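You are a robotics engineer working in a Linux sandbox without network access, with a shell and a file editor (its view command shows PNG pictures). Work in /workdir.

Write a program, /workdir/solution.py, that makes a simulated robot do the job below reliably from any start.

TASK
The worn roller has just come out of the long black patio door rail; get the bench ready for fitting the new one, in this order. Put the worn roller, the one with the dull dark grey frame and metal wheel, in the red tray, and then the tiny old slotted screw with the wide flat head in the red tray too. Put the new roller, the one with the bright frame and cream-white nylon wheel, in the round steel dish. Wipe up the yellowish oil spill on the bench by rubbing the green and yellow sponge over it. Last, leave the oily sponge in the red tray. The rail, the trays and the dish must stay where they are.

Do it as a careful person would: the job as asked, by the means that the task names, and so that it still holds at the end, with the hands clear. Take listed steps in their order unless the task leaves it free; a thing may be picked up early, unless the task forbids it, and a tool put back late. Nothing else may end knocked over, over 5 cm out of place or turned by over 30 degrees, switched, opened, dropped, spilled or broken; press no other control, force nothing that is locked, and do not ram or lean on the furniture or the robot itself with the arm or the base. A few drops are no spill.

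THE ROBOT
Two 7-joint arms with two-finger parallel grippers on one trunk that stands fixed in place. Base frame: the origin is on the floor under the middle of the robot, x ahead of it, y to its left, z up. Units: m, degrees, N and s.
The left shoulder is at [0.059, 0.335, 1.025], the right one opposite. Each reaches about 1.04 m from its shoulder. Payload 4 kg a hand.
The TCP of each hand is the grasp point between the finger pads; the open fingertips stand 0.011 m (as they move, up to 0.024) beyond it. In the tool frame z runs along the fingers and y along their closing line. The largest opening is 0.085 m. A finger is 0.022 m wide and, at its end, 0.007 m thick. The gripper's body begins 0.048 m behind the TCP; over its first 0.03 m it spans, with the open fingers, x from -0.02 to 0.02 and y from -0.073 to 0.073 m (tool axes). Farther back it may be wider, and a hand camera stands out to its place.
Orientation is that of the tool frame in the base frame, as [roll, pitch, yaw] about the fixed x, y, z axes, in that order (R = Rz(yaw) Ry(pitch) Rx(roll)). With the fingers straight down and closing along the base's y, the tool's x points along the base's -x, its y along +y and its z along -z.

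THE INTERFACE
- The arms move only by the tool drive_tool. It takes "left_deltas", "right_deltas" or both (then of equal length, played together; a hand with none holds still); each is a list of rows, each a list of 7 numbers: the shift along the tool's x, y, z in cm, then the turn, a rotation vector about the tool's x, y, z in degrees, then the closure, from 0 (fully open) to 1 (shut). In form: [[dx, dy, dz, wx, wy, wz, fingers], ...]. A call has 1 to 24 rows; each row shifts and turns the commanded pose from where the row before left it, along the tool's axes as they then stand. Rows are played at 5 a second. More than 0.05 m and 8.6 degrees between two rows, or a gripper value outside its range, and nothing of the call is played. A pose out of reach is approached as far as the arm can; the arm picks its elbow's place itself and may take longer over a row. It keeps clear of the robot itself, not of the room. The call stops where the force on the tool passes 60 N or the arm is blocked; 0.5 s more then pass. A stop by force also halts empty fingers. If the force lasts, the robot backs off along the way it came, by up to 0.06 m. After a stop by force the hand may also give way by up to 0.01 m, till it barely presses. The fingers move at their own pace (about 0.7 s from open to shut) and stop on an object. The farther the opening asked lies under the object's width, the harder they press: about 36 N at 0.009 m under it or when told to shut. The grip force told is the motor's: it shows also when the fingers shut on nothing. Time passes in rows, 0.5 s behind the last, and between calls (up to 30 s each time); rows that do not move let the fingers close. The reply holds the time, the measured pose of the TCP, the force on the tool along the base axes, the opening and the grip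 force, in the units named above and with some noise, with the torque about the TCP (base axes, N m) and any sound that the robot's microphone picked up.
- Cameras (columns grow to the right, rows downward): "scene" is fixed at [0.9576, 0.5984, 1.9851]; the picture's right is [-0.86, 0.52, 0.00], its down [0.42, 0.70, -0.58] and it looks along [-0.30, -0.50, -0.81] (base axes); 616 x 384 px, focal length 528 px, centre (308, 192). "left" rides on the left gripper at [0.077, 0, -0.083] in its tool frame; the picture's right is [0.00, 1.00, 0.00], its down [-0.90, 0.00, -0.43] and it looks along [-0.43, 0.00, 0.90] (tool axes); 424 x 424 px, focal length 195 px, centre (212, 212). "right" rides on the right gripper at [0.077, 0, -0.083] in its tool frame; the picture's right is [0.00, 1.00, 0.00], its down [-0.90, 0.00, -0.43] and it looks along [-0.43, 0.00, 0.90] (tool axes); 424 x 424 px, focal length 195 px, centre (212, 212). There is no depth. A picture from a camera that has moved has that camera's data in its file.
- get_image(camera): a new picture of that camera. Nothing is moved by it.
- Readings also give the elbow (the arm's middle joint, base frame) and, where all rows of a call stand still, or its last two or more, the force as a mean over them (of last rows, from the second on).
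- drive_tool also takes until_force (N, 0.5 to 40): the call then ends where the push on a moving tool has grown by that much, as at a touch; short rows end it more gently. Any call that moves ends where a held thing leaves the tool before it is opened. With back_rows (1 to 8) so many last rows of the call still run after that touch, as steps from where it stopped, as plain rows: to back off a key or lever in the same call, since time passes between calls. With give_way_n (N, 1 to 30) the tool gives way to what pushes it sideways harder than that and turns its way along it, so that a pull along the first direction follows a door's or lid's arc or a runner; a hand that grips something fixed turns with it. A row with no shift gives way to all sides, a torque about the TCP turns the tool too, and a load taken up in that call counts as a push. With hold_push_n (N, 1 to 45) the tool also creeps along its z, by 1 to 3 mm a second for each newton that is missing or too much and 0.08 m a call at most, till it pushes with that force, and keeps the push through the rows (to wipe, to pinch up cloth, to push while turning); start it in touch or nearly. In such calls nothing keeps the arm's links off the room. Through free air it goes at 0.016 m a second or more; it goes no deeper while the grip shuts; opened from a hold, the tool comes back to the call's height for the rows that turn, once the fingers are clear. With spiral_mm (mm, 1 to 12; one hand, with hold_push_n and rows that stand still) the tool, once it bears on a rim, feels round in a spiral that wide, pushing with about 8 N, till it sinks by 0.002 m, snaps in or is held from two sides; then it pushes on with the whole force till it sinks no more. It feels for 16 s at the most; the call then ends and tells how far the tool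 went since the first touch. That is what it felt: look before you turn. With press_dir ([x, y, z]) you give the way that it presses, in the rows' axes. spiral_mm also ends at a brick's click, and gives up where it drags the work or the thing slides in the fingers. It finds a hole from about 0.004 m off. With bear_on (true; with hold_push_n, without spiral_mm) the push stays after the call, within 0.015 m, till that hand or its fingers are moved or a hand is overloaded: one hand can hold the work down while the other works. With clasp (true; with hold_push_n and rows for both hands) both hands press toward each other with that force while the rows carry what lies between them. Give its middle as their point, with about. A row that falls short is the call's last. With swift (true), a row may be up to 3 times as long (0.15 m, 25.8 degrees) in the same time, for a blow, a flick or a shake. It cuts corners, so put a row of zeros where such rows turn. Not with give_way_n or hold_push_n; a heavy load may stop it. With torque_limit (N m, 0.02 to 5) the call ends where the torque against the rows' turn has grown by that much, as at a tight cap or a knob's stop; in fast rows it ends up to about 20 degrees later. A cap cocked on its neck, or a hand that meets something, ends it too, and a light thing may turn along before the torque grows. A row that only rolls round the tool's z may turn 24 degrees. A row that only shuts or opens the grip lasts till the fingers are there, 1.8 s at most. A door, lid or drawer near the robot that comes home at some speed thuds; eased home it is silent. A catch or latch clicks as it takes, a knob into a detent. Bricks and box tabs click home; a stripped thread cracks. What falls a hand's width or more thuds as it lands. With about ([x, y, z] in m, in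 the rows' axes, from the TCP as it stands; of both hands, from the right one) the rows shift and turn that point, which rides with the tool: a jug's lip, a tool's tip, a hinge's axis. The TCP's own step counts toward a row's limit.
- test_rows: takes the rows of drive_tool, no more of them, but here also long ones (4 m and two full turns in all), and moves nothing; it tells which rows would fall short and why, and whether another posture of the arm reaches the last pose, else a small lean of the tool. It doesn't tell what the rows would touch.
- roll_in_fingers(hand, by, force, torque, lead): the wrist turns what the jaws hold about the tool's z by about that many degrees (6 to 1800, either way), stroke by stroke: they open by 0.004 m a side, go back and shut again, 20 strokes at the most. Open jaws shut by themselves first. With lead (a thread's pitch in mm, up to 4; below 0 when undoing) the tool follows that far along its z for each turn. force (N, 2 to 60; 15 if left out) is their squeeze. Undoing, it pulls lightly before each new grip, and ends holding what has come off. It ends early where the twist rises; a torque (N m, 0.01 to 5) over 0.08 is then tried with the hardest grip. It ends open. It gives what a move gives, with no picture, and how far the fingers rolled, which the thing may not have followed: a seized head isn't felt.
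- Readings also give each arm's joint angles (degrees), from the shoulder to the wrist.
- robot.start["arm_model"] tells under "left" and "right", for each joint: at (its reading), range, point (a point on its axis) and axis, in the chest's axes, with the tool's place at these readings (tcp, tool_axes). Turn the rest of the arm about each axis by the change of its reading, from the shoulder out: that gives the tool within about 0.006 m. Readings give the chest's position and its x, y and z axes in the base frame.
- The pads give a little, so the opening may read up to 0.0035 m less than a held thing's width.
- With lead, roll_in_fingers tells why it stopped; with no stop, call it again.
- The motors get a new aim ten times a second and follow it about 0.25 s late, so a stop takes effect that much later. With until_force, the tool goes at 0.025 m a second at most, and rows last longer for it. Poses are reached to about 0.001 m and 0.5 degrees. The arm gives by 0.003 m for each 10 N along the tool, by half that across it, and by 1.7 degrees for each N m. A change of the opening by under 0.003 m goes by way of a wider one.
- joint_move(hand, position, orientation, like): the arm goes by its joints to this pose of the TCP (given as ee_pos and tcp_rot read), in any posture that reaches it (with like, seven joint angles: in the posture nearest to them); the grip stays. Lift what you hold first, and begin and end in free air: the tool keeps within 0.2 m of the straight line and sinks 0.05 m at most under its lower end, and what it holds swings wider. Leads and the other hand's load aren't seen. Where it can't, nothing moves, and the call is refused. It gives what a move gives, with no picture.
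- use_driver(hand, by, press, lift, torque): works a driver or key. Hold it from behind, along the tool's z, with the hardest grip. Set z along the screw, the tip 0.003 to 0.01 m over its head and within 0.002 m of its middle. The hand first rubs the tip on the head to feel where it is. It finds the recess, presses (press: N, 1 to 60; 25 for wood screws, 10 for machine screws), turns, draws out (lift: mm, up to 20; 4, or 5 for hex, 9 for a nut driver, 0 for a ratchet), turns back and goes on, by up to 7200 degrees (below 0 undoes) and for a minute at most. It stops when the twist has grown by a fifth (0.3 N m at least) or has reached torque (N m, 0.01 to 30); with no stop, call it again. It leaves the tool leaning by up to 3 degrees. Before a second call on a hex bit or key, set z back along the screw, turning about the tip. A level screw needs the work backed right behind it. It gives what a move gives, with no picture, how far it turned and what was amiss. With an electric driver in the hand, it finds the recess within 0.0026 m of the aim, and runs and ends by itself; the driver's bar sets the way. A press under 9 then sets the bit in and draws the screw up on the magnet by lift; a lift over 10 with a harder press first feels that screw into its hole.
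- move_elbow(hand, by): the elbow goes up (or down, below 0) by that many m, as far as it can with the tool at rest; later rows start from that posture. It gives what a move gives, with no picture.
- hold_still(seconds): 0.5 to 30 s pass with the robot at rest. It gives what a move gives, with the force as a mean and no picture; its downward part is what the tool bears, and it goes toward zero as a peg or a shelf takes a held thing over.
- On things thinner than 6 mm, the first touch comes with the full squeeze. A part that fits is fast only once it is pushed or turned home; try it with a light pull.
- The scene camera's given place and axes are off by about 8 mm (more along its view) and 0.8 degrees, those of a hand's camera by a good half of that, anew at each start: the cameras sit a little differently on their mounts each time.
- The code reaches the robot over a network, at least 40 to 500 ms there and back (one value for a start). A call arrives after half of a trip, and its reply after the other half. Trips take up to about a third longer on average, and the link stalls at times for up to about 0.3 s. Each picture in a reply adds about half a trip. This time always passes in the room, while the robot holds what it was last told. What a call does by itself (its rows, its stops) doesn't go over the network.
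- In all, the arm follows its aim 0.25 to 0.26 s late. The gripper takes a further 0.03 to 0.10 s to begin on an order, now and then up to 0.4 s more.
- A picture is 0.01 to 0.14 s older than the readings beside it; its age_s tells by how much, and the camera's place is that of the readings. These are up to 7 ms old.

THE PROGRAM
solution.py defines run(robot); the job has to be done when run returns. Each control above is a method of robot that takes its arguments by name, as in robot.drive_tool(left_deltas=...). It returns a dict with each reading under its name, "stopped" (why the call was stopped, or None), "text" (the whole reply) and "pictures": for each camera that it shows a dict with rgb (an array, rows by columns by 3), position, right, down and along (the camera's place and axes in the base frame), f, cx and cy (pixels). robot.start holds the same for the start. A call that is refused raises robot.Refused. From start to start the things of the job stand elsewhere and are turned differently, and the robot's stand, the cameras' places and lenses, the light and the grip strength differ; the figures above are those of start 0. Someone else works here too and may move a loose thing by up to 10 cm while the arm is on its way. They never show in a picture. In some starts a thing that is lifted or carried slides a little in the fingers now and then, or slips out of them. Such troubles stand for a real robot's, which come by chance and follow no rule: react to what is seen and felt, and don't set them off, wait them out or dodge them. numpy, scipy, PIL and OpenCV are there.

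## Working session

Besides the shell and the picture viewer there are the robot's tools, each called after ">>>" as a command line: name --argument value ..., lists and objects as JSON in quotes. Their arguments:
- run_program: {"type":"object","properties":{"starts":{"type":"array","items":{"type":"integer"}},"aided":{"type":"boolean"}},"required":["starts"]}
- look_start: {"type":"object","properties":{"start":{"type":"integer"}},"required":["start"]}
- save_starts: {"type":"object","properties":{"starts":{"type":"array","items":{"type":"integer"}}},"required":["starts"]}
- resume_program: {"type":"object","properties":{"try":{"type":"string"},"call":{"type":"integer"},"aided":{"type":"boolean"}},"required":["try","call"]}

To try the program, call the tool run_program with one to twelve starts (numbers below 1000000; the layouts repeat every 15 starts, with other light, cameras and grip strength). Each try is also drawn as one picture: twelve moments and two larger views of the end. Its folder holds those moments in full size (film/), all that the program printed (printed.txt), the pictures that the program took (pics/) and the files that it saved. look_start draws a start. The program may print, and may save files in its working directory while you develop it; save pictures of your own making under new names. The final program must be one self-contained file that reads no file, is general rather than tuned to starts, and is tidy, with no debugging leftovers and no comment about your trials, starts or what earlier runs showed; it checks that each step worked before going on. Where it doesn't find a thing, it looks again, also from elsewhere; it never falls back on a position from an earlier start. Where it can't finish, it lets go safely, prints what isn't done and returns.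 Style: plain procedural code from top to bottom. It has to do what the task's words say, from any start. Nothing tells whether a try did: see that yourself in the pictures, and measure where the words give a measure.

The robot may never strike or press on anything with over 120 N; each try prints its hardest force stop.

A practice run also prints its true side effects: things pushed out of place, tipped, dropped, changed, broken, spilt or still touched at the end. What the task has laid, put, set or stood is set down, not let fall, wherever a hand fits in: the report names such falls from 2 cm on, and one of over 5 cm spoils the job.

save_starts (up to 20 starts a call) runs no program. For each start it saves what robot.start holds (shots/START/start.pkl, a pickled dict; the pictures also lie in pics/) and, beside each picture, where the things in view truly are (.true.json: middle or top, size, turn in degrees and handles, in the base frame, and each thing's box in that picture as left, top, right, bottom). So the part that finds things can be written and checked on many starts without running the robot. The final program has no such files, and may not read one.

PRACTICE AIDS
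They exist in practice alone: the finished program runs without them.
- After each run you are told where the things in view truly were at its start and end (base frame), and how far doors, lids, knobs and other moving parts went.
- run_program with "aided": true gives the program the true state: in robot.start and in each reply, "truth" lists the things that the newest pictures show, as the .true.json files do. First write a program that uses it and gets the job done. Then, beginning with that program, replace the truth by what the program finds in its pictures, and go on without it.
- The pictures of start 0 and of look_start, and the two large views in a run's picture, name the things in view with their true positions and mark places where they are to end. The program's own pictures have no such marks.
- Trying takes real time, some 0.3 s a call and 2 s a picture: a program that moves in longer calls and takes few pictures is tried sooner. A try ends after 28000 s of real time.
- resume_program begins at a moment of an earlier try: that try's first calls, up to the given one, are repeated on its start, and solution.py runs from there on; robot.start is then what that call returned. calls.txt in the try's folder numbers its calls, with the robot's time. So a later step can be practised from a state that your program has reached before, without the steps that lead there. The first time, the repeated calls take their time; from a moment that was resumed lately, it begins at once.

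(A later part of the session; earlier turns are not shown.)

```bash
cd /workdir && cat src/1_head.py src/2_vision.py
```

```text
"""Clear the bench for fitting a new patio door roller.

Lengths are in m, angles in degrees. A hand's pose is [x, y, z, heading, pitch]: the heading
points to the side where the hand's camera sits, and the pitch swings the fingers that way.
A thing's place holds "at" (the middle of its foot), "yaw" and "side" (-1 if it lies turned over).
"""
from functools import lru_cache
from itertools import product

import cv2
import numpy as np
from scipy import fft, ndimage
from scipy.optimize import least_squares, minimize
from scipy.spatial.transform import Rotation

HANDS = ("right", "left")
WIDE_OPEN = 0.085
TOOL_LENGTH = 0.3095                    # from the wrist to the TCP
UPPER_ARM, FOREARM = 0.421, 0.314
LONGEST_SPAN = 0.725                    # from the shoulder to the wrist
CAMERA_AT = np.array([0.077, 0.0, -0.083])
CAMERA_AXES = np.array([[0, 1, 0], [-0.9026, 0, -0.4305], [-0.4305, 0, 0.9026]]).T
USUAL_BENCH_HEIGHT = 0.86               # a first guess; the bench is then felt
MAP_HALF, MAP_CELL, MAP_LAYERS = 0.56, 0.002, 30
SEARCH_RADIUS = 0.45
HOVER = 0.05                            # the last look at a thing is from this far before the grip
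# Where the left camera goes for the look round (the right one mirrors it): ahead, aside, turn, pitch.
SURVEY = [(-0.2, 0.23, 45, 25), (0.02, 0.26, -45, 15), (0.21, 0.18, 0, 30), (0.01, 0.05, 60, 15), (-0.19, 0.04, -10, 35)]
UP = np.array([0.0, 0.0, 1.0])

state = {}


class GiveUp(Exception):
    """The job cannot be taken any further."""


class Slipped(Exception):
    """The held thing has left the fingers."""


# ---------------------------------------------------------------- geometry

def wrap(angle):
    return (angle + 180.0) % 360.0 - 180.0


def ramp(value, low, high):
    return np.clip((value - low) / (high - low), 0.0, 1.0)


def bearing(vector):
    return np.degrees(np.arctan2(vector[1], vector[0]))


def apart(a, b):
    return float(np.hypot(a[0] - b[0], a[1] - b[1]))


def spin(yaw):
    c, s = np.cos(np.radians(yaw)), np.sin(np.radians(yaw))
    return np.array([[c, -s, 0], [s, c, 0], [0, 0, 1]])


def tool_axes(pose):
    c, s = np.cos(np.radians(pose[4])), np.sin(np.radians(pose[4]))
    return spin(pose[3]) @ np.array([[c, 0, s], [0, -1, 0], [s, 0, -c]])


def shifted(pose, by):
    return np.r_[pose[:3] + by, pose[3:]]


def circle(radius, x=0.0, y=0.0, first=0, last=360):
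    turn = np.radians(np.linspace(first, last, 37))
    return np.c_[x + radius * np.cos(turn), y + radius * np.sin(turn)]


def rectangle(length, width):
    return np.array([[1, 1], [-1, 1], [-1, -1], [1, -1], [1, 1]]) * [length / 2, width / 2]


def along_lines(lines, step):
    """Evenly spread points on the lines, and the lines' direction (radians) at each."""
    points, directions = [], []
    for line in lines:
        legs = np.diff(line, axis=0)
        ends = np.r_[0, np.cumsum(np.hypot(*legs.T))]
        marks = np.arange(step / 2, ends[-1], step)
        points.append(np.c_[np.interp(marks, ends, line[:, 0]), np.interp(marks, ends, line[:, 1])])
        directions.append(np.arctan2(legs[:, 1], legs[:, 0])[np.searchsorted(ends, marks) - 1])
    return np.vstack(points), np.concatenate(directions)


def placed(place, points, height=0.0):
    """Flat points in a thing's own axes, as points in the base frame."""
    points = np.atleast_2d(points) * [1, place["side"]]
    return place["at"] + np.c_[points, np.full(len(points), height)] @ spin(place["yaw"]).T


def level_grid(centre, half, cell, z):
    steps = np.arange(-round(half / cell), round(half / cell) + 1) * cell
    return np.stack(np.broadcast_arrays(centre[0] + steps, centre[1] + steps[:, None], z), -1).astype(np.float32)


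# ---------------------------------------------------------------- shapes of the things and the hand

ROLLER_LINES = [
    np.array([[-27.3, 14.4], [17, 14.4], [19.5, 11.5], [20, 0.5], [27, -4], [27, -7], [12, -7.5], [7, -9],
              [3, -14], [-24, -14.2], [-27.3, -11], [-27.3, 14.4]]) / 1000,
    circle(0.0175, -0.0208, -0.0096, 112, 345),
    circle(0.0033, -0.0208, -0.0096),
    circle(0.0025, 0.013, -0.0008)]
SCREW_LINES = [circle(0.006), rectangle(0.011, 0.0022)]
HANDLE_LINE = np.array([[0, 5], [-6, 12], [-13, 12], [-20, 10], [-40, 14], [-98, 14], [-105, 7], [-105, -7], [-98, -14],
                        [-40, -14], [-20, -10], [-13, -12], [-6, -12], [0, -5], [0, 5]]) / 1000
SHAFT_LENGTH = 0.105
RAIL_WIDTH, RAIL_TOP = 0.058, 0.052
RAIL_GAP = 0.024                        # the rail lies on boards this thick
RAIL_OVERHANG = 0.109                   # and stands out this far over the first one
TRAY_SIZE = np.array([0.15, 0.12])
SCRAP_HEIGHT = 0.012                    # allowed for what lies in the red tray already
FLOOR = 0.004                           # thickness of the tray's and the dish's floor

# lines: the edges seen from above, at height "top"; tone: the colour that shows them; cell: the
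# fineness of the search; span: the turn after which the thing looks the same; least: a passing score
SHAPES = {
    "red tray": dict(lines=[rectangle(*TRAY_SIZE)], top=0.030, tone="red", cell=0.002, span=180, least=0.3),
    "blue tray": dict(lines=[rectangle(0.11, 0.075)], top=0.016, tone="blue", cell=0.002, span=180, least=0.3),
    "dish": dict(lines=[circle(0.0745)], top=0.043, tone="light", cell=0.0015, span=0, least=0.2),
    "sponge": dict(lines=[rectangle(0.09, 0.06)], top=0.031, tone="green", cell=0.002, span=180, least=0.3),
    "screwdriver": dict(lines=[HANDLE_LINE], top=0.014, tone="blue", cell=0.002, span=360, least=0.45),
    "worn roller": dict(lines=ROLLER_LINES, top=0.013, tone="light", cell=0.001, span=360, least=0.3),
    "new roller": dict(lines=ROLLER_LINES, top=0.013, tone="light", cell=0.001, span=360, least=0.3),
    "screw": dict(lines=SCREW_LINES, top=0.0155, tone="light", cell=0.0007, span=180, least=0.25),
}

# The pads close along the thing's y on the point "at", "height" over its foot, and reach "depth" under that point.
# They are told to close to "squeeze", hold nothing under "least", and let go by opening to "release".
# To slide the thing they press on the point "handle", "spread" apart.
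ROLLER_GRIP = dict(at=[-0.0195, -0.0063], height=0.008, depth=0.0055, width=0.0415, squeeze=0, least=0.02, release=0.047,
                   handle=[-0.009, 0], spread=0.005)
GRIPS = {
    "worn roller": ROLLER_GRIP,
    "new roller": ROLLER_GRIP,
    "screw": dict(at=[0, 0], height=0.011, depth=0.009, width=0.012, squeeze=0, least=0.002, release=0.02),
    "sponge": dict(at=[0, 0], height=0.023, depth=0.009, width=0.06, squeeze=0.04, least=0.03, release=0.062,
                   handle=[0, 0], spread=0.03),
    "screwdriver": dict(at=[-0.055, 0], height=0.014, depth=0.011, width=0.028, squeeze=0, least=0.015, release=0.036),
}


def finger_reach(width):
    """How far the fingertips stand beyond the TCP at this opening."""
    return np.sqrt(0.0575 ** 2 - (width / 2 - 0.0057) ** 2) - 0.033


def hand_parts(width):
    """The gripper as prisms along the tool's x: (first x, last x, outline in y and z)."""
    y, z = width / 2, finger_reach(width)
    finger = [
        (0.011, [[y, z], [y + 0.0075, z], [y + 0.014, z - 0.02], [y + 0.024, z - 0.038], [y, z - 0.038]]),
        (0.0135, [[y + 0.001, z - 0.037], [y + 0.024, z - 0.037], [y + 0.032, z - 0.05], [0.062 + y / 6, -0.064 - y / 2],
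                  [0.035, -0.095], [0.01, -0.078]]),
        (0.0195, [[y + 0.002, z - 0.039], [y + 0.013, z - 0.039], [y + 0.013, z - 0.049], [0.02, -0.083], [0.007, -0.078]])]
    parts = [(-half, half, np.array(outline + outline[:1]) * [sign, 1]) for half, outline in finger for sign in (1, -1)]
    return parts + [(-0.032, 0.032, rectangle(0.066, 0.03) - [0, 0.078])]


BODY_PARTS = [(-0.038, 0.038, rectangle(0.076, 0.08) - [0, 0.115]),
              (-0.053, -0.03, rectangle(0.045, 0.05) - [0, 0.107]),
              (0.05, 0.105, rectangle(0.05, 0.05) - [0, 0.095]),
              (-0.046, 0.085, rectangle(0.092, 0.06) - [0, 0.18])]


@lru_cache(maxsize=None)
def hand_points(width):
    """Points all over the gripper's skin, in the tool frame."""
    clouds = []
    for parts, step in ((hand_parts(width), 0.005), (BODY_PARTS, 0.014)):
        for first, last, outline in parts:
            ring = np.vstack([outline, along_lines([outline], step)[0]])
            for x in np.linspace(first, last, int((last - first) / step / 2) + 2):
                clouds.append(np.c_[np.full(len(ring), x), ring])
    return np.vstack(clouds)


def footprint(name):
    hull = cv2.convexHull(np.vstack(SHAPES[name]["lines"]).astype(np.float32))[:, 0].astype(float)
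    return np.vstack([hull, hull[:1]])


def prisms(name):
    """The thing as upright convex prisms: (outline, bottom, top)."""
    if name == "rail":
        return [(rectangle(0.8, 0.0435) + [0.4, 0.0073], RAIL_GAP, RAIL_TOP),
                (rectangle(0.773, RAIL_WIDTH) + [0.4135, 0], RAIL_GAP, RAIL_TOP)]
    if name == "board":
        return [(rectangle(0.15, 0.165), 0, RAIL_GAP)]
    top = SHAPES[name]["top"]
    if name == "screwdriver":
        return [(footprint(name), 0, 2 * top), (rectangle(SHAFT_LENGTH, 0.008) + [SHAFT_LENGTH / 2, 0], 0.01, 0.017)]
    return [(footprint(name), 0, top)]


def skins(name, place, step=0.005):
    """Points round the bottom and the top of each of the thing's prisms."""
    clouds = []
    for outline, bottom, top in prisms(name):
        ring = np.vstack([outline, along_lines([outline], step)[0]])
        clouds.append(np.vstack([placed(place, ring, bottom), placed(place, ring, top)]))
    return clouds


def local(place, points):
    """Points of the base frame in a thing's own axes."""
    return (points - place["at"]) @ spin(place["yaw"])


# ---------------------------------------------------------------- pictures

def project(view, points):
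    seen = (points - view["eye"].astype(points.dtype)) @ view["axes"].astype(points.dtype)
    return view["middle"].astype(points.dtype) + view["f"] * seen[..., :2] / np.maximum(seen[..., 2:], 0.005)


def rays(view, pixels):
    out = np.c_[(pixels - view["middle"]) / view["f"], np.ones(len(pixels))] @ view["axes"].T
    return out / np.linalg.norm(out, axis=1, keepdims=True)


def resample(image, pixels, border=cv2.BORDER_CONSTANT):
    return cv2.remap(image, pixels.astype(np.float32), None, cv2.INTER_LINEAR, borderMode=border)


def remount(view, error):
    """The view with its camera shifted and turned on its mount."""
    return dict(view, eye=view["eye"] + view["axes"] @ error[:3],
                axes=view["axes"] @ Rotation.from_rotvec(error[3:]).as_matrix())


def blanked(view, solids, margin):
    """The view without the pixels that these convex solids cover."""
    free = np.ones_like(view["free"])
    for solid in solids:
        ahead = solid[(solid - view["eye"]) @ view["axes"][:, 2] > 0.005]
        if len(ahead) > 2:
            cv2.fillConvexPoly(free, cv2.convexHull(project(view, ahead).round().astype(np.int32)), 0)
    return dict(view, free=view["free"] * cv2.erode(free, np.ones((margin, margin), np.uint8)))


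def without_things(views, *kept):
    """The views without the pixels of the known things, save those named."""
    solids = [skin for name, place in state["places"].items() if name not in kept for skin in skins(name, place, 0.02)]
    return [blanked(view, solids + scrap_skins(), 7) for view in views]


def scrap_skins():
    """What lay in the red tray from the start."""
    return [np.vstack([placed(state["places"]["red tray"], piece, z) for z in (FLOOR, SCRAP_HEIGHT)])
            for piece in state["scrap"]]


def make_view(camera, picture, width=WIDE_OPEN, load=np.zeros((0, 3))):
    """A picture with its camera's true place, its colours relative to the bench, and what the hand leaves free."""
    rgb = np.asarray(picture["rgb"], np.float32)
    greys = rgb.reshape(-1, 3)[::7]
    greys = greys[(greys.min(1) >= 0.75 * greys.max(1)) & (greys.max(1) < 250)]
    white = np.median(greys[greys[:, 1] >= np.percentile(greys[:, 1], 70)], axis=0) + 1
    view = dict(camera=camera, picture=picture, eye=np.array(picture["position"], float), f=float(picture["f"]),
                axes=np.array([picture["right"], picture["down"], picture["along"]], float).T,
                middle=np.array([picture["cx"], picture["cy"]]) - 0.5,
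                light=np.log((rgb / white + 0.05) / 1.05), free=np.ones(rgb.shape[:2], np.float32))
    if camera == "scene":
        return view
    error = state["mount"].get(camera, np.zeros(6))
    on_tool = remount(dict(view, eye=CAMERA_AT, axes=CAMERA_AXES), error)
    solids = [np.array([[x, *corner] for x in (first, last) for corner in outline])
              for first, last, outline in hand_parts(width)]
    free = blanked(on_tool, solids + [load], 11 if camera in state["mount"] else 35)["free"]
    return remount(dict(view, free=free), error)


def tone(view, kind):
    """How much each pixel has of the named colour."""
    light = view["light"]
    if kind == "light":
        return light
    level, red, blue = light[..., 1], light[..., 0] - light[..., 1], light[..., 2] - light[..., 1]
    if kind == "red":
        return ramp(red, 0.24, 0.5) * ramp(blue, -0.45, -0.3)
    if kind == "green":
        return ramp(np.minimum(-red, -blue), 0.1, 0.3)
    if kind == "blue":
        return ramp(np.minimum(-red, blue), 0.06, 0.2)
    if kind == "dark":
        return ramp(-level, 0.4, 1.3) * ramp(-abs(red), -0.35, -0.2)
    if kind == "oil":
        return ramp(-blue, 0.04, 0.12) * ramp(blue, -0.4, -0.3) * ramp(-abs(red), -0.1, -0.05) * ramp(level, -0.8, -0.6)
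    return np.maximum(ramp(np.hypot(red, blue), 0.1, 0.2), ramp(-level, 0.75, 1.05))       # not bench


def sight(view, pixels, cells=5):
    """1 where the view shows the grid's cells with some room round them, else 0."""
    return cv2.erode((resample(view["free"], pixels) > 0.99).astype(np.float32), np.ones((cells, cells), np.uint8))


def share(views, kind, grid):
    """For each point of the grid: its mean tone, and the number of views that show it."""
    total = count = 0
    for view in views:
        pixels = project(view, grid)
        seen = sight(view, pixels, 1)
        total, count = total + seen * resample(tone(view, kind), pixels), count + seen
    return total / np.maximum(count, 1), count


def disc(radius):
    return cv2.getStructuringElement(cv2.MORPH_ELLIPSE, (2 * int(radius) + 1,) * 2)


def peaks(score, grid, centre, radius):
    """The cells within the radius where the score peaks, the highest first."""
    near = np.linalg.norm(grid[..., :2] - centre[:2], axis=-1) <= radius
    rows, columns = np.nonzero(near & (score == ndimage.maximum_filter(score * near, 11)) & (score > 1e-4))
    return [(rows[k], columns[k]) for k in np.argsort(-score[rows, columns])]


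def patches(mask, grid, least_cells):
    """The mask's connected patches as lists of points, the largest first."""
    _, labels, stats, _ = cv2.connectedComponentsWithStats(mask.astype(np.uint8))
    areas = stats[1:, cv2.CC_STAT_AREA]
    return [grid[labels == k + 1].astype(float) for k in np.argsort(-areas) if areas[k] >= least_cells]


# ---------------------------------------------------------------- how the cameras sit on their mounts

def landmarks(view, grid, cell):
    """Features of the view as seen from straight above: points, descriptors and pixels."""
    pixels = project(view, grid)
    grey = np.clip(np.exp(resample(view["light"].mean(2), pixels)) * 200, 0, 255).astype(np.uint8)
    steep = np.linalg.norm(grid[..., :2] - view["eye"][:2], axis=-1) < 1.3 * (view["eye"][2] - grid[0, 0, 2])
    sift = cv2.SIFT_create(900, contrastThreshold=0.015)
    found = sift.detect(grey, (sight(view, pixels, 9) * steep).astype(np.uint8))
    keys = list({key.pt: cv2.KeyPoint(*key.pt, key.size, 0, key.response, key.octave)
                 for key in found if key.size < 14}.values())
    if len(keys) < 2:
        return None
    keys, descriptors = sift.compute(grey, keys)
    points = grid[0, 0] + np.c_[(np.array([key.pt for key in keys]) - 0.25) * cell, np.zeros(len(keys))]
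    return points, descriptors, project(view, points)


def calibrate(views):
    """The mount errors with which the rays to the same features meet best."""
    marks = [landmarks(view, level_grid(view["eye"], 0.38, 0.001, state["bench"] + 0.01), 0.001) for view in views]
    pairs = []
    for i, j in zip(*np.triu_indices(len(views), 1)):
        if marks[i] is None or marks[j] is None:
            continue
        (points_a, a, pixels_a), (points_b, b, pixels_b) = marks[i], marks[j]
        unlike = np.sqrt(np.maximum((a ** 2).sum(1)[:, None] + (b ** 2).sum(1) - 2 * a @ b.T, 0))
        unlike[np.linalg.norm(points_a[:, None] - points_b, axis=-1) > 0.06] = 1000
        best, ranked = unlike.argmin(1), np.sort(unlike, axis=1)
        sure = (unlike.argmin(0)[best] == np.arange(len(a))) & (ranked[:, 0] < np.minimum(240, 0.8 * ranked[:, 1]))
        if sure.any():
            pairs.append((i, j, pixels_a[sure], pixels_b[best[sure]]))
    spread = np.tile([0.004, 0.004, 0.008, 0.007, 0.007, 0.007], 2)

    def misses(errors, softness):
        fixed = [remount(view, errors.reshape(2, 6)[HANDS.index(view["camera"])]) for view in views]
        out = [errors / spread]
        for i, j, pixels_a, pixels_b in pairs:
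            a, b, base = rays(fixed[i], pixels_a), rays(fixed[j], pixels_b), fixed[j]["eye"] - fixed[i]["eye"]
            across_a, across_b = np.cross(base, a), np.cross(base, b)
            miss = fixed[i]["f"] * (across_a * b).sum(1) / np.sqrt((across_a ** 2 + across_b ** 2).sum(1) + 1e-9)
            out.append(np.sign(miss) * np.sqrt(np.log1p((miss / softness) ** 2)))
        return np.concatenate(out)

    errors = np.zeros(12)
    for softness in (4, 1.5, 0.6, 0.35):
        errors = least_squares(misses, errors, x_scale=spread, max_nfev=15, args=(softness,)).x
    return dict(zip(HANDS, errors.reshape(2, 6)))


# ---------------------------------------------------------------- finding things

def edge_field(views, kind, grid, cell):
    """The edges that the views show in the grid's plane, as complex numbers of twice their direction."""
    total = weights = 0
    for view in views:
        pixels = project(view, grid)
        distance = np.linalg.norm(grid - view["eye"].astype(np.float32), axis=-1)
        pixel = float(view["eye"][2] - grid[0, 0, 2]) * 1.1 / view["f"]
        image = cv2.GaussianBlur(tone(view, kind), (0, 0), max(0.6, 0.7 * cell / pixel))
        flat = np.atleast_3d(resample(image, pixels, cv2.BORDER_REPLICATE))
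        slope = (np.gradient(flat, axis=0) - 1j * np.gradient(flat, axis=1)) * max(1.0, pixel / cell)
        strongest = cv2.dilate((abs(slope) ** 2).mean(2), np.ones((3, 3), np.uint8))
        faint = 0.025 if kind == "light" else 0.1
        weight = sight(view, pixels) / distance ** 3
        total, weights = total + weight * (slope ** 2).mean(2) / (strongest + faint ** 2), weights + weight
    return (total / (weights + 1.0)).astype(np.complex64)


def outline_places(name, views, centre, radius, foot, count=1):
    """The places within the radius where the thing's outline and colour fit the views best, the best first."""
    shape = SHAPES[name]
    cell = shape["cell"] * (1.5 if radius > 0.2 else 1)
    points, directions = along_lines(shape["lines"], cell / 2)
    size = np.linalg.norm(points, axis=1).max()
    grid = level_grid(centre, radius + size + 3 * cell, cell, foot + shape["top"])
    field = edge_field(views, shape["tone"], grid, cell)
    if shape["tone"] != "light":
        body = (share(views, shape["tone"], grid)[0] > 0.5).astype(np.uint8)
        field *= cv2.dilate(cv2.erode(body, disc(0.006 / cell)), disc(0.024 / cell))

    def template(yaw, side):
        offsets = (points * [1, side]) @ spin(yaw)[:2, :2].T / cell
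        return offsets, np.exp(-2j * (side * directions + np.radians(yaw))) / len(points)

    def misfit(guess, side):
        offsets, weights = template(np.degrees(guess[2] * cell / size), side)
        return -(ndimage.map_coordinates(field, (offsets + guess[:2]).T[::-1], order=1) * weights).real.sum()

    cells, padded = len(field), fft.next_fast_len(len(field))
    spectrum = fft.fft2(ndimage.gaussian_filter(field, 0.6), (padded, padded))
    yaws = np.arange(0, max(shape["span"], 1), max(2.0, np.degrees(3 * cell / size)))
    turns = [(yaw, side) for yaw in yaws for side in ((1, -1) if "roller" in name else (1,))]
    best, which = np.full((cells, cells), -1.0, np.float32), np.zeros((cells, cells), int)
    for k, (yaw, side) in enumerate(turns):
        offsets, weights = template(yaw, side)
        kernel = np.zeros((padded, padded), np.complex64)
        np.add.at(kernel, tuple(np.round(-offsets).astype(int).T[::-1]), weights)
        score = fft.ifft2(spectrum * fft.fft2(kernel)).real[:cells, :cells]
        which[score > best] = k
        best = np.maximum(best, score)
    places = []
    for row, column in peaks(best, grid, centre, radius)[:count + 2]:
        yaw, side = turns[which[row, column]]
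        guess = np.array([column, row, np.radians(yaw) * size / cell])
        fit = minimize(misfit, guess, (side,), "Nelder-Mead",
                       options=dict(initial_simplex=guess + np.eye(4, 3), xatol=0.03, fatol=0.001))
        places.append(dict(at=np.r_[grid[0, 0, :2] + fit.x[:2] * cell, foot], side=side, score=-fit.fun,
                           yaw=wrap(np.degrees(fit.x[2] * cell / size)) if shape["span"] else 0.0))
    return sorted(places, key=lambda place: -place["score"])[:count]


def find_rail(views):
    """The rail's free end, and how far beside the rail the bench's dark front edge runs."""
    gains = [(tone(view, "dark") - 0.25) * view["free"] for view in views]

    def as_place(guess):
        return dict(at=np.r_[guess[:2] / 1000, state["bench"]], yaw=guess[2] / 5, side=1)

    def misfit(guess):
        solids = skins("rail", as_place(guess), 0.05)
        return -sum((gain * (1 - blanked(view, solids, 1)["free"])).sum() for gain, view in zip(gains, views))

    grid = level_grid(state["centre"], 0.6, 0.003, state["bench"] + RAIL_TOP - 0.012)
    dark, count = share(views, "dark", grid)
    for patch in patches(cv2.morphologyEx(((dark > 0.85) & (count > 1)).astype(np.uint8), cv2.MORPH_OPEN, disc(6)), grid, 600):
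        middle = patch[:, :2].mean(0)
        along, across = np.linalg.svd(patch[:, :2] - middle, full_matrices=False)[2]
        along = along * np.sign(along @ (middle - state["centre"][:2]))
        if abs(np.ptp(patch[:, :2] @ across) - RAIL_WIDTH) > 0.02:
            continue
        end = middle + along * (((patch[:, :2] - middle) @ along).min() - 0.04)
        guess = np.r_[end * 1000, bearing(along) * 5]
        rail = as_place(minimize(misfit, guess, method="Nelder-Mead",
                                 options=dict(initial_simplex=guess + 8 * np.eye(4, 3), xatol=0.3, fatol=5)).x)
        rail["at"] = placed(rail, [-0.002, 0])[0]                  # the sawn end is bright
        offsets = np.arange(0.05, 0.3, 0.002)
        lines = np.array([placed(rail, np.c_[np.linspace(-0.35, -0.05, 30), np.full(30, y)]) for y in offsets])
        trim = share(views, "dark", lines)[0].mean(1) > 0.6
        return dict(rail, edge=offsets[trim.argmax() if trim.any() else -1])
    return None


def on_bench(points, margin=0.004):
    rail = state["places"]["rail"]
    return local(rail, points)[..., 1] < rail["edge"] - margin


def specks(views, centre, radius, height):
    """Small marks with plain ground all round them, as (strength, point), the strongest first."""
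    grid = level_grid(centre, radius + 0.025, 0.001, height)
    inner, ring = disc(8) / disc(8).sum(), disc(19) - np.pad(disc(17), 2)
    total = weights = 0
    for view in views:
        pixels = project(view, grid)
        other = (resample(tone(view, "other"), pixels) > 0.5).astype(np.uint8)
        _, labels, stats, _ = cv2.connectedComponentsWithStats(other)
        other[stats[labels, cv2.CC_STAT_AREA] < 180] = 0
        plain = sight(view, pixels) * (1 - cv2.dilate(other, disc(4))) * on_bench(grid)
        grey = resample(view["light"].mean(2), pixels)
        ground = cv2.GaussianBlur(grey * plain, (0, 0), 3) / (cv2.GaussianBlur(plain, (0, 0), 3) + 1e-4)
        detail = np.minimum(abs(cv2.GaussianBlur(grey, (0, 0), 0.7) - ground), 0.15) * plain
        cover = cv2.filter2D(plain, -1, inner)
        inside = cv2.filter2D(detail, -1, inner) / (cover + 0.01)
        around = cv2.dilate(cv2.GaussianBlur(detail, (0, 0), 2.5), ring)
        weight = ramp(cover, 0.4, 0.9) / np.linalg.norm(grid - view["eye"].astype(np.float32), axis=-1) ** 3
        total, weights = total + weight * (inside - 0.7 * around), weights + weight
    strength = total / (weights + 15)
    return [(strength[peak], grid[peak].astype(float)) for peak in peaks(strength, grid, centre, radius)[:12]]


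def oil_patches(views, centre, radius, least_area):
    """Yellowish patches that lie flat on the bench, the largest first."""
    grid = level_grid(centre, radius, 0.002, state["bench"])
    oil, count = share(views, "oil", grid)
    return patches(cv2.morphologyEx((oil > 0.55).astype(np.uint8), cv2.MORPH_OPEN, disc(np.sqrt(least_area) / 0.006)),
                   grid, least_area / 0.002 ** 2)


def lumps_in_tray(views):
    """The patches of the red tray's floor that something covers, the largest first."""
    tray = state["places"]["red tray"]
    grid = level_grid(tray["at"], 0.1, 0.001, state["bench"] + FLOOR + 0.003)
    red, count = share(views, "red", grid)
    inside = (abs(local(tray, grid)[..., :2]) < TRAY_SIZE / 2 - 0.008).all(-1)
    return patches(cv2.morphologyEx((inside & (red < 0.5) & (count > 0)).astype(np.uint8), cv2.MORPH_OPEN, disc(1)), grid, 30)


def brightness(views, place):
    """How light a roller's frame and wheel are; the new one is far lighter than the worn one."""
    points = placed(place, np.vstack([circle(0.006, -0.004, 0.004), circle(0.012, -0.0208, -0.0096, 170, 300)]), 0.012)
    levels = []
    for view in views:
        pixels = project(view, points[None])
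        if sight(view, pixels, 1).mean() > 0.9:
            levels.append(resample(view["light"][..., 1], pixels).mean())
    return np.median(levels) if levels else None


def ground_heights(centre, radius):
    """The heights at which a thing may lie within this circle."""
    along, across, _ = local(state["places"]["rail"], centre)
    by_rail = along > -radius and abs(across) < radius + 0.06
    return state["bench"] + np.array([0, RAIL_GAP, RAIL_TOP] if by_rail else [0])


def container_at(point):
    places = state["places"]
    if (abs(local(places["red tray"], point)[:2]) < TRAY_SIZE / 2).all():
        return "red tray"
    return "dish" if apart(places["dish"]["at"], point) < 0.07 else "bench"


def spot(name, views, centre, radius):
    """The thing's place within this circle, or None if the views do not show it there."""
    if name == "screw":
        return spot_screw(views, centre, radius)
    views = without_things(views, name, "rail", "red tray", "dish")
    feet = ground_heights(centre, radius) if name in GRIPS else [state["bench"]]
    found = [place for foot in feet for place in outline_places(name, views, centre, radius, foot, 2)]
    for place in sorted(found, key=lambda place: -place["score"]):
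        along, across, height = local(state["places"]["rail"], place["at"])
        borne = height < 0.01 or (along > 0 and abs(across) < (0.035 if height > 0.04 else 0.1))
        if place["score"] < SHAPES[name]["least"] or not borne or not on_bench(place["at"]):
            continue
        if "roller" in name:
            level = brightness(views, place)
            doubt = 0.0 if len(views) > 2 else 0.3
            if level is not None and (level + 0.38) * (1 if name == "new roller" else -1) < -doubt:
                continue
        if name in GRIPS and container_at(place["at"]) != "bench":
            place = (outline_places(name, views, place["at"], 0.008, state["bench"] + FLOOR) or [place])[0]
        return place
    return None


def spot_screw(views, centre, radius):
    """A speck with a slotted round head, or else one that was not there at the first look round."""
    points = [point for strength, point in specks(without_things(views, "screw"), centre, radius, state["bench"] + 0.01)
              if strength > 0.024 and all(apart(point, mark) > 0.015 for mark in state["marks"])]
    points += [lump.mean(0) for lump in lumps_in_tray(without_things(views, "screw", "red tray"))
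               if len(lump) < 450 and apart(lump.mean(0), centre) < radius]
    for point in points:
        foot = state["bench"] + FLOOR * (container_at(point) != "bench")
        clear_views = without_things(views, "screw", container_at(point))
        if state["clutter"][map_mask(point[None], 0.008)].any():
            continue
        for place in outline_places("screw", clear_views, point, 0.008, foot):
            if place["score"] > SHAPES["screw"]["least"]:
                return place
        if container_at(point) == "bench":
            point = next((low for _, low in specks(clear_views, point, 0.01, foot + 0.004)), point)
        return dict(at=np.r_[point[:2], foot], yaw=0.0, side=1, score=0.0)
    return None
```

```bash
cd /workdir && cat src/3_map.py src/4_motion.py src/5_plan.py
```

```text
# ---------------------------------------------------------------- the map of what is in the way

def map_grid():
    return level_grid(state["centre"], MAP_HALF, MAP_CELL, state["bench"])


def map_cells(points):
    cells = np.round((points[..., :2] - state["centre"][:2] + MAP_HALF) / MAP_CELL)
    return np.clip(cells, 0, round(2 * MAP_HALF / MAP_CELL)).astype(np.int32)


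def map_mask(points, margin=0.0):
    """The map's cells under the convex hull of the points."""
    mask = np.zeros((round(2 * MAP_HALF / MAP_CELL) + 1,) * 2, np.uint8)
    cv2.fillConvexPoly(mask, cv2.convexHull(map_cells(points)), 1)
    return cv2.dilate(mask, disc(margin / MAP_CELL)) > 0


def map_clutter(views):
    """The height of all that stands on the bench and is not one of the known things."""
    grid, places = map_grid(), state["places"]
    clear_views = without_things(views)
    height = np.zeros(grid.shape[:2], np.float32)
    for z in np.arange(0.003, 0.054, 0.005):
        other, count = share(clear_views, "other", grid + np.float32(z * UP))
        height[(other > (0.4 if z < 0.01 else 0.75)) & (count > 1)] = z + 0.003
    for name in set(places) - {"rail"}:
        height[map_mask(skins(name, places[name])[0], 0.02 if name == "board" else 0.008)] = 0
    height[map_mask(placed(places["rail"], rectangle(0.11, 0.09) + [0.04, 0]))] = 0
    height[~on_bench(grid, 0.012)] = 0
    height[map_mask(state["spill"], 0.006)] = 0.001
    return height


def build_map(*left_out):
    """Works out, layer by layer, how far each cell is from the nearest obstacle."""
    grid, places = map_grid(), state["places"]
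    height = state["clutter"].copy()
    for name in set(places) - {"rail", *left_out}:
        x, y, _ = np.moveaxis(local(places[name], grid), -1, 0)
        if name == "red tray":
            inset = np.minimum(TRAY_SIZE[0] / 2 - abs(x), TRAY_SIZE[1] / 2 - abs(y))
            height = np.maximum(height, np.interp(inset, [-0.001, 0.004], [0.03, 0.03], left=0, right=FLOOR))
        elif name == "dish":
            height = np.maximum(height, np.interp(np.hypot(x, y), [0.048, 0.069, 0.077], [FLOOR, 0.043, 0.043], right=0))
        else:
            for skin in skins(name, places[name]):
                height = np.maximum(height, map_mask(skin) * (skin[:, 2].max() - state["bench"]))
    for skin in scrap_skins():
        height[map_mask(skin, 0.002)] = SCRAP_HEIGHT
    under_rail = np.any([map_mask(skin) for skin in skins("rail", places["rail"])], axis=0)
    layers = [np.zeros(height.shape, np.float32)]
    for z in np.arange(MAP_LAYERS) * MAP_CELL:
        solid = (height > z + 1e-4) | (under_rail & (RAIL_GAP - 0.003 < z < RAIL_TOP - 1e-4))
        layers.append(np.minimum(cv2.distanceTransform((~solid).astype(np.uint8), cv2.DIST_L2, 5), 100) * MAP_CELL)
    state["map"] = np.array(layers + [layers[0] + 0.2])


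def room(points):
    """The least level distance from a cloud of points (or from each of several) to an obstacle."""
    if state["map"] is None:
        return np.where(points[..., 2].min(-1) > state["bench"] + 0.1, 0.2, 0.0)
    cells = map_cells(points)
    layers = np.clip((points[..., 2] - state["bench"]) // MAP_CELL + 1, 0, MAP_LAYERS + 1).astype(int)
    return state["map"][layers, cells[..., 1], cells[..., 0]].min(-1, initial=0.2)


def posed(cloud, pose):
    return pose[:3] + cloud @ tool_axes(pose).T


def low_part(points):
    return points[points[:, 2] < state["bench"] + MAP_LAYERS * MAP_CELL]


# ---------------------------------------------------------------- moving the hands

def shoulder(hand):
    reading = state["reading"]
    return np.array(reading["chest position"]) + np.array([0.059, 0.335 * side_of(hand), 0]) @ np.array(reading["chest axes"])


def side_of(hand):
    return 1 if hand == "left" else -1


def outward(hand, point):
    return bearing(point[:2] - shoulder(hand)[:2])


def nearest_hand(point):
    return min(HANDS, key=lambda hand: apart(shoulder(hand), point))


def pose_of(hand):
    axes = axes_of(hand)
    return np.r_[state["reading"][hand + "_ee_pos"], wrap(bearing(axes[:, 1]) + 90), bearing([-axes[2, 2], axes[2, 0]])]


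def axes_of(hand):
    return Rotation.from_euler("xyz", state["reading"][hand + "_tcp_rot"], degrees=True).as_matrix()


def width_of(hand):
    return float(np.clip(state["reading"][hand + "_width"], 0, WIDE_OPEN))


def load_of(hand):
    held = state["held"]
    return held["cloud"] if held and held["hand"] == hand else np.zeros((0, 3))


def grips_something(hand, name):
    return width_of(hand) > GRIPS[name]["least"] and state["reading"][hand + "_grasp_force"] > 1.2


def wrist_offset(hand, pose):
    return pose[:3] - TOOL_LENGTH * tool_axes(pose)[:, 2] - shoulder(hand)


def reachable(hand, pose):
    """Whether the arm, with its elbow up, can take this pose."""
    wrist = wrist_offset(hand, pose)
    span = np.linalg.norm(wrist)
    if not 0.3 < span < LONGEST_SPAN or abs(wrap(pose[3] - bearing(wrist))) > 158:
        return False
    ahead = wrist / span
    above = (UP - ahead * ahead[2]) / np.sqrt(1 - ahead[2] ** 2)
    droop = np.arccos((span ** 2 + FOREARM ** 2 - UPPER_ARM ** 2) / (2 * span * FOREARM))
    bend = np.degrees(np.arccos((ahead * np.cos(droop) - above * np.sin(droop)) @ tool_axes(pose)[:, 2]))
    return bend < 110


def within_reach(hand, pose):
    """The pose, drawn toward the shoulder as far as the arm's length demands."""
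    wrist = wrist_offset(hand, pose)
    allowed = np.sqrt(max(LONGEST_SPAN ** 2 - wrist[2] ** 2, 0.01))
    return shifted(pose, wrist * [1, 1, 0] * min(0.0, allowed / np.hypot(*wrist[:2]) - 1))


def steps_between(hand, start, goal, step):
    """Poses from the start to the goal; the wrist turns the way that keeps it from its stops."""
    first, last = (outward(hand, pose) for pose in (start, goal))
    change = goal - start
    change[3] = wrap(last - first) + wrap(goal[3] - last) - wrap(start[3] - first)
    count = int(max(np.linalg.norm(change[:3]) / step, np.hypot(*change[3:]) / 7.5)) + 1
    return [within_reach(hand, start + change * k / count) for k in range(1, count + 1)]


def drive(hand, poses, **options):
    """Takes the hand through the poses, one a row. Returns whether a touch or a block ended that early."""
    position, axes, rows = pose_of(hand)[:3], axes_of(hand), []
    for pose in poses:
        turn = Rotation.from_matrix(axes.T @ tool_axes(pose)).as_rotvec(degrees=True)
        shift = (pose[:3] - position) @ axes
        parts = int(max(np.linalg.norm(shift) / 0.049, np.linalg.norm(turn) / 8.5)) + 1
        rows += [np.r_[shift * 100, turn] / parts] * parts
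        position, axes = pose[:3], tool_axes(pose)
    return any(play(hand, rows[k:k + 24], **options) for k in range(0, len(rows), 24))


def play(hand, rows, **options):
    closure = 1 - state["opening"][hand] / WIDE_OPEN
    deltas = [[*map(float, row), float(closure)] for row in rows]
    state["reading"] = state["robot"].drive_tool(**{hand + "_deltas": deltas}, **options)
    held = state["held"]
    if held and held["hand"] == hand and not grips_something(hand, held["name"]):
        raise Slipped
    return state["reading"]["stopped"] is not None


def set_opening(hand, width, rows=1):
    """Opens or closes the fingers; the more rows, the more gently."""
    width = float(np.clip(width, 0, WIDE_OPEN))
    if width == state["opening"][hand]:
        return
    widths = [*np.linspace(width_of(hand), width, rows + 1)[1:], width, width]
    state["opening"][hand] = width
    state["reading"] = state["robot"].drive_tool(
        **{hand + "_deltas": [[0.0] * 6 + [float(1 - w / WIDE_OPEN)] for w in widths]})


def go(hand, goal, step=0.015, **options):
    return drive(hand, steps_between(hand, pose_of(hand), goal, step), **options)


def press(hand, poses, force):
    """Takes the hand through the poses while it bears down with this force."""
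    return drive(hand, poses, hold_push_n=force, press_dir=(-UP @ axes_of(hand)).tolist())


def settle(hand, goal):
    """Takes out what the last move has left of the way to the goal."""
    for _ in range(2):
        if np.linalg.norm(pose_of(hand)[:3] - within_reach(hand, goal)[:3]) > 0.0012:
            go(hand, goal, 0.005, until_force=6)


def hand_cloud(hand):
    return np.vstack([hand_points(round(width_of(hand), 2)), hand_points(state["opening"][hand]), load_of(hand)])


def travel(hand, goal):
    """Takes the hand to the goal, no higher over the things between than is safe."""
    if state["working"] not in (None, hand):
        park(state["working"])
    state["working"] = hand
    goal, cloud = within_reach(hand, goal), hand_cloud(hand)
    for _ in range(3):
        start = pose_of(hand)
        for cruise in min(start[2], goal[2]) + np.arange(0, 0.25, 0.01):
            first, last = (within_reach(hand, shifted(pose, UP * max(0, cruise - pose[2]))) for pose in (start, goal))
            if all(room(posed(cloud, pose) - 0.015 * UP) > 0.015 for pose in [first] + steps_between(hand, first, last, 0.015)):
                break
        poses = steps_between(hand, start, first, 0.02) + [first] if first[2] > start[2] else []
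        poses += steps_between(hand, first, last, 0.03 if len(load_of(hand)) else 0.04) + [last]
        poses += steps_between(hand, last, goal, 0.02) + [goal] if last[2] > goal[2] else []
        drive(hand, poses)
        miss = pose_of(hand) - goal
        if np.linalg.norm(miss[:3]) < 0.008 and max(abs(wrap(miss[3:]))) < 3:
            return True
    return False


def park(hand):
    point = shoulder(hand) + [0.30, 0.12 * side_of(hand), 0.14]
    travel(hand, np.r_[point, outward(hand, point), 0])
    state["working"] = None


def look(hand):
    picture = state["robot"].get_image(camera=hand)["pictures"][hand]
    return make_view(hand, picture, width_of(hand), load_of(hand))


def look_from(hand, eye, turn, least_pitch=15):
    """A picture downward from this point, or from as near to it as the hand's camera gets."""
    for back in np.arange(0, 0.8, 0.02):
        point = eye + (shoulder(hand) - eye) * [back, back, 0]
        for pitch in range(least_pitch, 50, 5):
            pose = np.r_[point, outward(hand, point) + turn, pitch]
            pose = shifted(pose, -tool_axes(pose) @ CAMERA_AT)
            if reachable(hand, pose):
                travel(hand, pose)
                return look(hand)
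    return look(hand)


# ---------------------------------------------------------------- planning grips and where to set things down

def pad_pose(point, heading, pitch, width, depth):
    """The pose that has the pads' middle at the point and their lowest corner this far under it."""
    slope = np.tan(np.radians(max(pitch, 0.01)))
    front = min(depth / slope, 0.022 * np.hypot(1, slope) - depth * slope)
    corner = point - spin(heading) @ [(front - depth * slope) / 2, 0, depth]
    pose = np.r_[corner, heading, pitch]
    return shifted(pose, -tool_axes(pose) @ [-0.011, 0, finger_reach(width)])


def strain(hand, pose):
    """A cost for leaning, twisting and stretching."""
    stretch = ramp(np.linalg.norm(wrist_offset(hand, pose)), LONGEST_SPAN - 0.035, LONGEST_SPAN)
    return 0.5 * pose[4] + abs(wrap(pose[3] - outward(hand, pose))) ** 2 / 900 + 14 * stretch


def tightness(gap):
    return 80 * (1 - ramp(gap, 0.0, 0.012)) ** 3


def possible_grips(name, place):
    """All clear ways to grip the thing, the cheapest first."""
    grip = GRIPS[name]
    headings = np.arange(0, 360, 15) + state["places"]["rail"]["yaw"] if name == "screw" else place["yaw"] + np.array([0, 180])
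    point = placed(place, grip["at"], grip["height"])[0]
    grips = []
    for hand, heading, pitch in product(HANDS, headings, range(0, 63, 10 if name == "screw" else 4)):
        pose = pad_pose(point, heading, pitch, grip["width"], grip["depth"])
        if not reachable(hand, pose):
            continue
        shut_gap = room(posed(hand_points(grip["width"]), pose))
        effort = strain(hand, pose) + (abs(wrap(heading - pose_of(hand)[3])) / 20 if state["working"] == hand else 8)
        options = []
        for slack, way in product((0.028, 0.018, 0.01), (-tool_axes(pose)[:, 2], UP)):
            opening = min(grip["width"] + slack, WIDE_OPEN)
            track = np.vstack([np.outer([0, 0.01, 0.02, 0.035, HOVER], way), way * HOVER + 0.025 * UP])
            gap = min(shut_gap, room(low_part(posed(hand_points(opening), pose)) + track[:, None]).min())
            if gap > 0.003:
                options.append(dict(hand=hand, pose=pose, opening=opening, way=way,
                                    cost=effort + tightness(gap) + 800 * (0.028 - slack)))
        grips += sorted(options, key=lambda option: option["cost"])[:1]
    return sorted(grips, key=lambda option: option["cost"])


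def holding(name, hand, pose):
    """What is known of the thing once this hand has gripped it in this pose."""
    place, axes = state["places"][name], tool_axes(pose)
    return dict(name=name, hand=hand, pitch=pose[4], turn=place["yaw"] - pose[3], side=place["side"],
                foot=(place["at"] - pose[:3]) @ axes, cloud=(np.vstack(skins(name, place)) - pose[:3]) @ axes)


def carrying_pose(held, point, goal, yaw, dip=0.0):
    """The pose that has this point of the held thing at the goal, with the thing's x turned and dipping so."""
    pose = np.r_[0, 0, 0, yaw - held["turn"], held["pitch"]]
    in_tool = held["foot"] + spin(yaw) @ point @ tool_axes(pose)
    pose[4] -= dip * np.cos(np.radians(held["turn"]))
    return shifted(pose, goal - tool_axes(pose) @ in_tool)


def landing_spots(name, target, load):
    """Points where the middle of the load may come to lie, and a cost for each."""
    if target == "bench":
        spots = level_grid(state["centre"], 0.3, 0.025, state["bench"]).reshape(-1, 3).astype(float)
        spots = spots[on_bench(spots, 0.12) & (np.linalg.norm(spots - state["spill"].mean(0), axis=1) > 0.1)]
        far = np.min([np.linalg.norm(spots[:, :2] - shoulder(hand)[:2], axis=1) for hand in HANDS], axis=0)
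        return spots, 400 * np.maximum(far - 0.66, 0) + 60 * np.linalg.norm(spots - state["centre"], axis=1)
    place = state["places"][target]
    if target == "dish":
        offsets = level_grid([0, 0], 0.015, 0.005, 0).reshape(-1, 3)[:, :2]
        return placed(place, offsets, FLOOR), 600 * np.linalg.norm(offsets, axis=1)
    # The small things go to the end of the tray that holds scrap already; the other end is kept for the sponge.
    corner = np.where(sum(piece.sum(0) for piece in state["scrap"]) < 0, -1, 1)
    half = np.ptp((load @ spin(place["yaw"]))[:, :2], axis=0) / 2
    offsets = level_grid([0, 0], 0.06, 0.002, 0).reshape(-1, 3)[:, :2]
    offsets = offsets[(abs(offsets) < TRAY_SIZE / 2 - half).all(1)]
    along, across = (offsets * corner).T
    if name == "sponge":
        cost = 300 * (along + 0.04) + 300 * abs(across)
    else:
        cost = 5000 * np.maximum(0.012 + half[0] - along, 0) + 700 * abs(across - (0.036 if name == "screw" else -0.02))
    return placed(place, offsets, FLOOR), cost


def plan_landing(held, target):
    """The cheapest clear pose in which the held thing rests level in the target, and its cost."""
    hand, fingers = held["hand"], hand_points(GRIPS[held["name"]]["release"])
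    if target == "home":
        pose = carrying_pose(held, np.zeros(3), state["home"]["at"], state["home"]["yaw"])
        return (pose, strain(hand, pose)) if apart(pose, within_reach(hand, pose)) < 0.01 else (None, np.inf)
    best, best_cost = None, np.inf
    for heading in state["places"]["red tray"]["yaw"] + np.arange(0, 360, 15):
        turned = np.r_[0, 0, 0, heading, held["pitch"]]
        load = posed(held["cloud"], turned)
        spots, costs = landing_spots(held["name"], target, load)
        origins = spots - np.r_[(load.min(0) + load.max(0))[:2] / 2, load[:, 2].min()]
        origins, costs = origins[np.argsort(costs)[:500]], np.sort(costs)[:500]
        if not any(reachable(hand, shifted(turned, origin)) for origin in origins[::20]):
            continue
        cloud = low_part(np.vstack([posed(fingers, turned), load + 0.002 * UP]) + origins[0]) - origins[0]
        gaps = room(cloud + origins[:, None]) - (0.012 if target == "bench" else 0)
        costs = np.where(gaps > 0.001, costs + tightness(gaps), np.inf)
        for k in np.argsort(costs)[:60]:
            pose = shifted(turned, origins[k])
            if costs[k] < best_cost and reachable(hand, pose) and reachable(hand, shifted(pose, 0.035 * UP)):
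                cost = costs[k] + strain(hand, shifted(pose, 0.035 * UP))
                if cost < best_cost:
                    best, best_cost = pose, cost
    return best, best_cost


def plan_sweep(held):
    """Poses that slip the screwdriver's shaft under the rail next to the board and sweep it out past the end."""
    hand, rail = held["hand"], state["places"]["rail"]
    cloud = np.vstack([hand_points(GRIPS["screwdriver"]["width"]), held["cloud"]])
    deep, beyond = RAIL_OVERHANG - 0.013, -RAIL_WIDTH / 2 - 0.015
    for out, slant in ((0.035, 28), (0.03, 15), (0.02, 5)):
        stations = [(deep, RAIL_WIDTH / 2 + 0.02, 0), (deep, beyond, 0), (deep - 0.03, beyond, 10),
                    (0, beyond + 0.005, 0.7 * slant), (-out, beyond, slant)]
        poses = [carrying_pose(held, [SHAFT_LENGTH, 0, 0.0135], placed(rail, [along, across], 0.0045)[0],
                               rail["yaw"] - 90 + trail, 6.0) for along, across, trail in stations]
        if all(reachable(hand, pose) and room(posed(cloud, pose) + 0.002 * UP) > 0.003 for pose in poses):
            return poses, max(strain(hand, pose) for pose in poses) - slant
    return None, np.inf


def plan_grip(name, target):
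    """The best grip with which the thing gets to the target, else one that brings it to a handier spot."""
    build_map(name)
    grips = possible_grips(name, state["places"][name])
    for goal in (target, "bench"):
        best, best_cost, tried = None, np.inf, set()
        for grip in grips:
            kind = grip["hand"], grip["pose"][4], 0 if name == "screw" else grip["pose"][3]
            if kind in tried or grip["cost"] + 0.5 * grip["pose"][4] > best_cost:
                continue
            tried.add(kind)
            held = holding(name, grip["hand"], grip["pose"])
            cost = grip["cost"] + (plan_sweep(held) if goal == "rail" else plan_landing(held, goal))[1]
            if cost < best_cost:
                best, best_cost = dict(grip, goal=goal), cost
        if best:
            return best
    return None


def pressing_track(name, place, shift, turn):
    """Poses in which the fingertips, pressing on the thing's top, shift and turn it by so much."""
    top, opening = placed(place, GRIPS[name]["handle"], SHAPES[name]["top"])[0], GRIPS[name]["spread"]
    for pitch, offset, hand in product(range(0, 63, 6), (0, -15, 15, -30, 30), HANDS):
        heading = outward(hand, top) + offset
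        first = pad_pose(top, heading, pitch, opening, 0.0005)
        last = pad_pose(top + shift, heading + turn, pitch, opening, 0.0005)
        if reachable(hand, first) and reachable(hand, last):
            track = [first] + steps_between(hand, first, last, 0.007)
            if all(room(posed(hand_points(opening), pose) - 0.004 * UP) > 0.004 for pose in track):
                return hand, track
    return None


def plan_drag(name):
    """A short slide over the bench after which the thing can be gripped well: the hand and its poses."""
    build_map(name)
    place = state["places"][name]
    slides = [(length, turn, spin(way) @ [length, 0, 0]) for length in (0, 0.03, 0.06, 0.1, 0.15)
              for way in range(0, 360 if length else 1, 20) for turn in (0, -25, 25, -45, 45)]
    needed = min(0.008, room(skins(name, place)[0] + 0.001 * UP))
    best, best_cost = None, np.inf
    for length, turn, shift in slides:
        effort = 250 * length + 0.1 * abs(turn)
        stages = [dict(place, at=place["at"] + part * shift, yaw=place["yaw"] + part * turn) for part in np.linspace(0.2, 1, 9)]
        if (effort + 15 > best_cost or not effort or not on_bench(stages[-1]["at"], 0.06)
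                or min(room(skins(name, stage)[0] + 0.001 * UP) for stage in stages) < max(needed, 0.002)):
            continue
        drag = pressing_track(name, place, shift, turn)
        if drag:
            far = 300 + 1000 * apart(stages[-1]["at"], shoulder(nearest_hand(place["at"])))
            cost = effort + min([far] + [grip["cost"] for grip in possible_grips(name, stages[-1])])
            if cost < best_cost:
                best, best_cost = drag, cost
    return best
```

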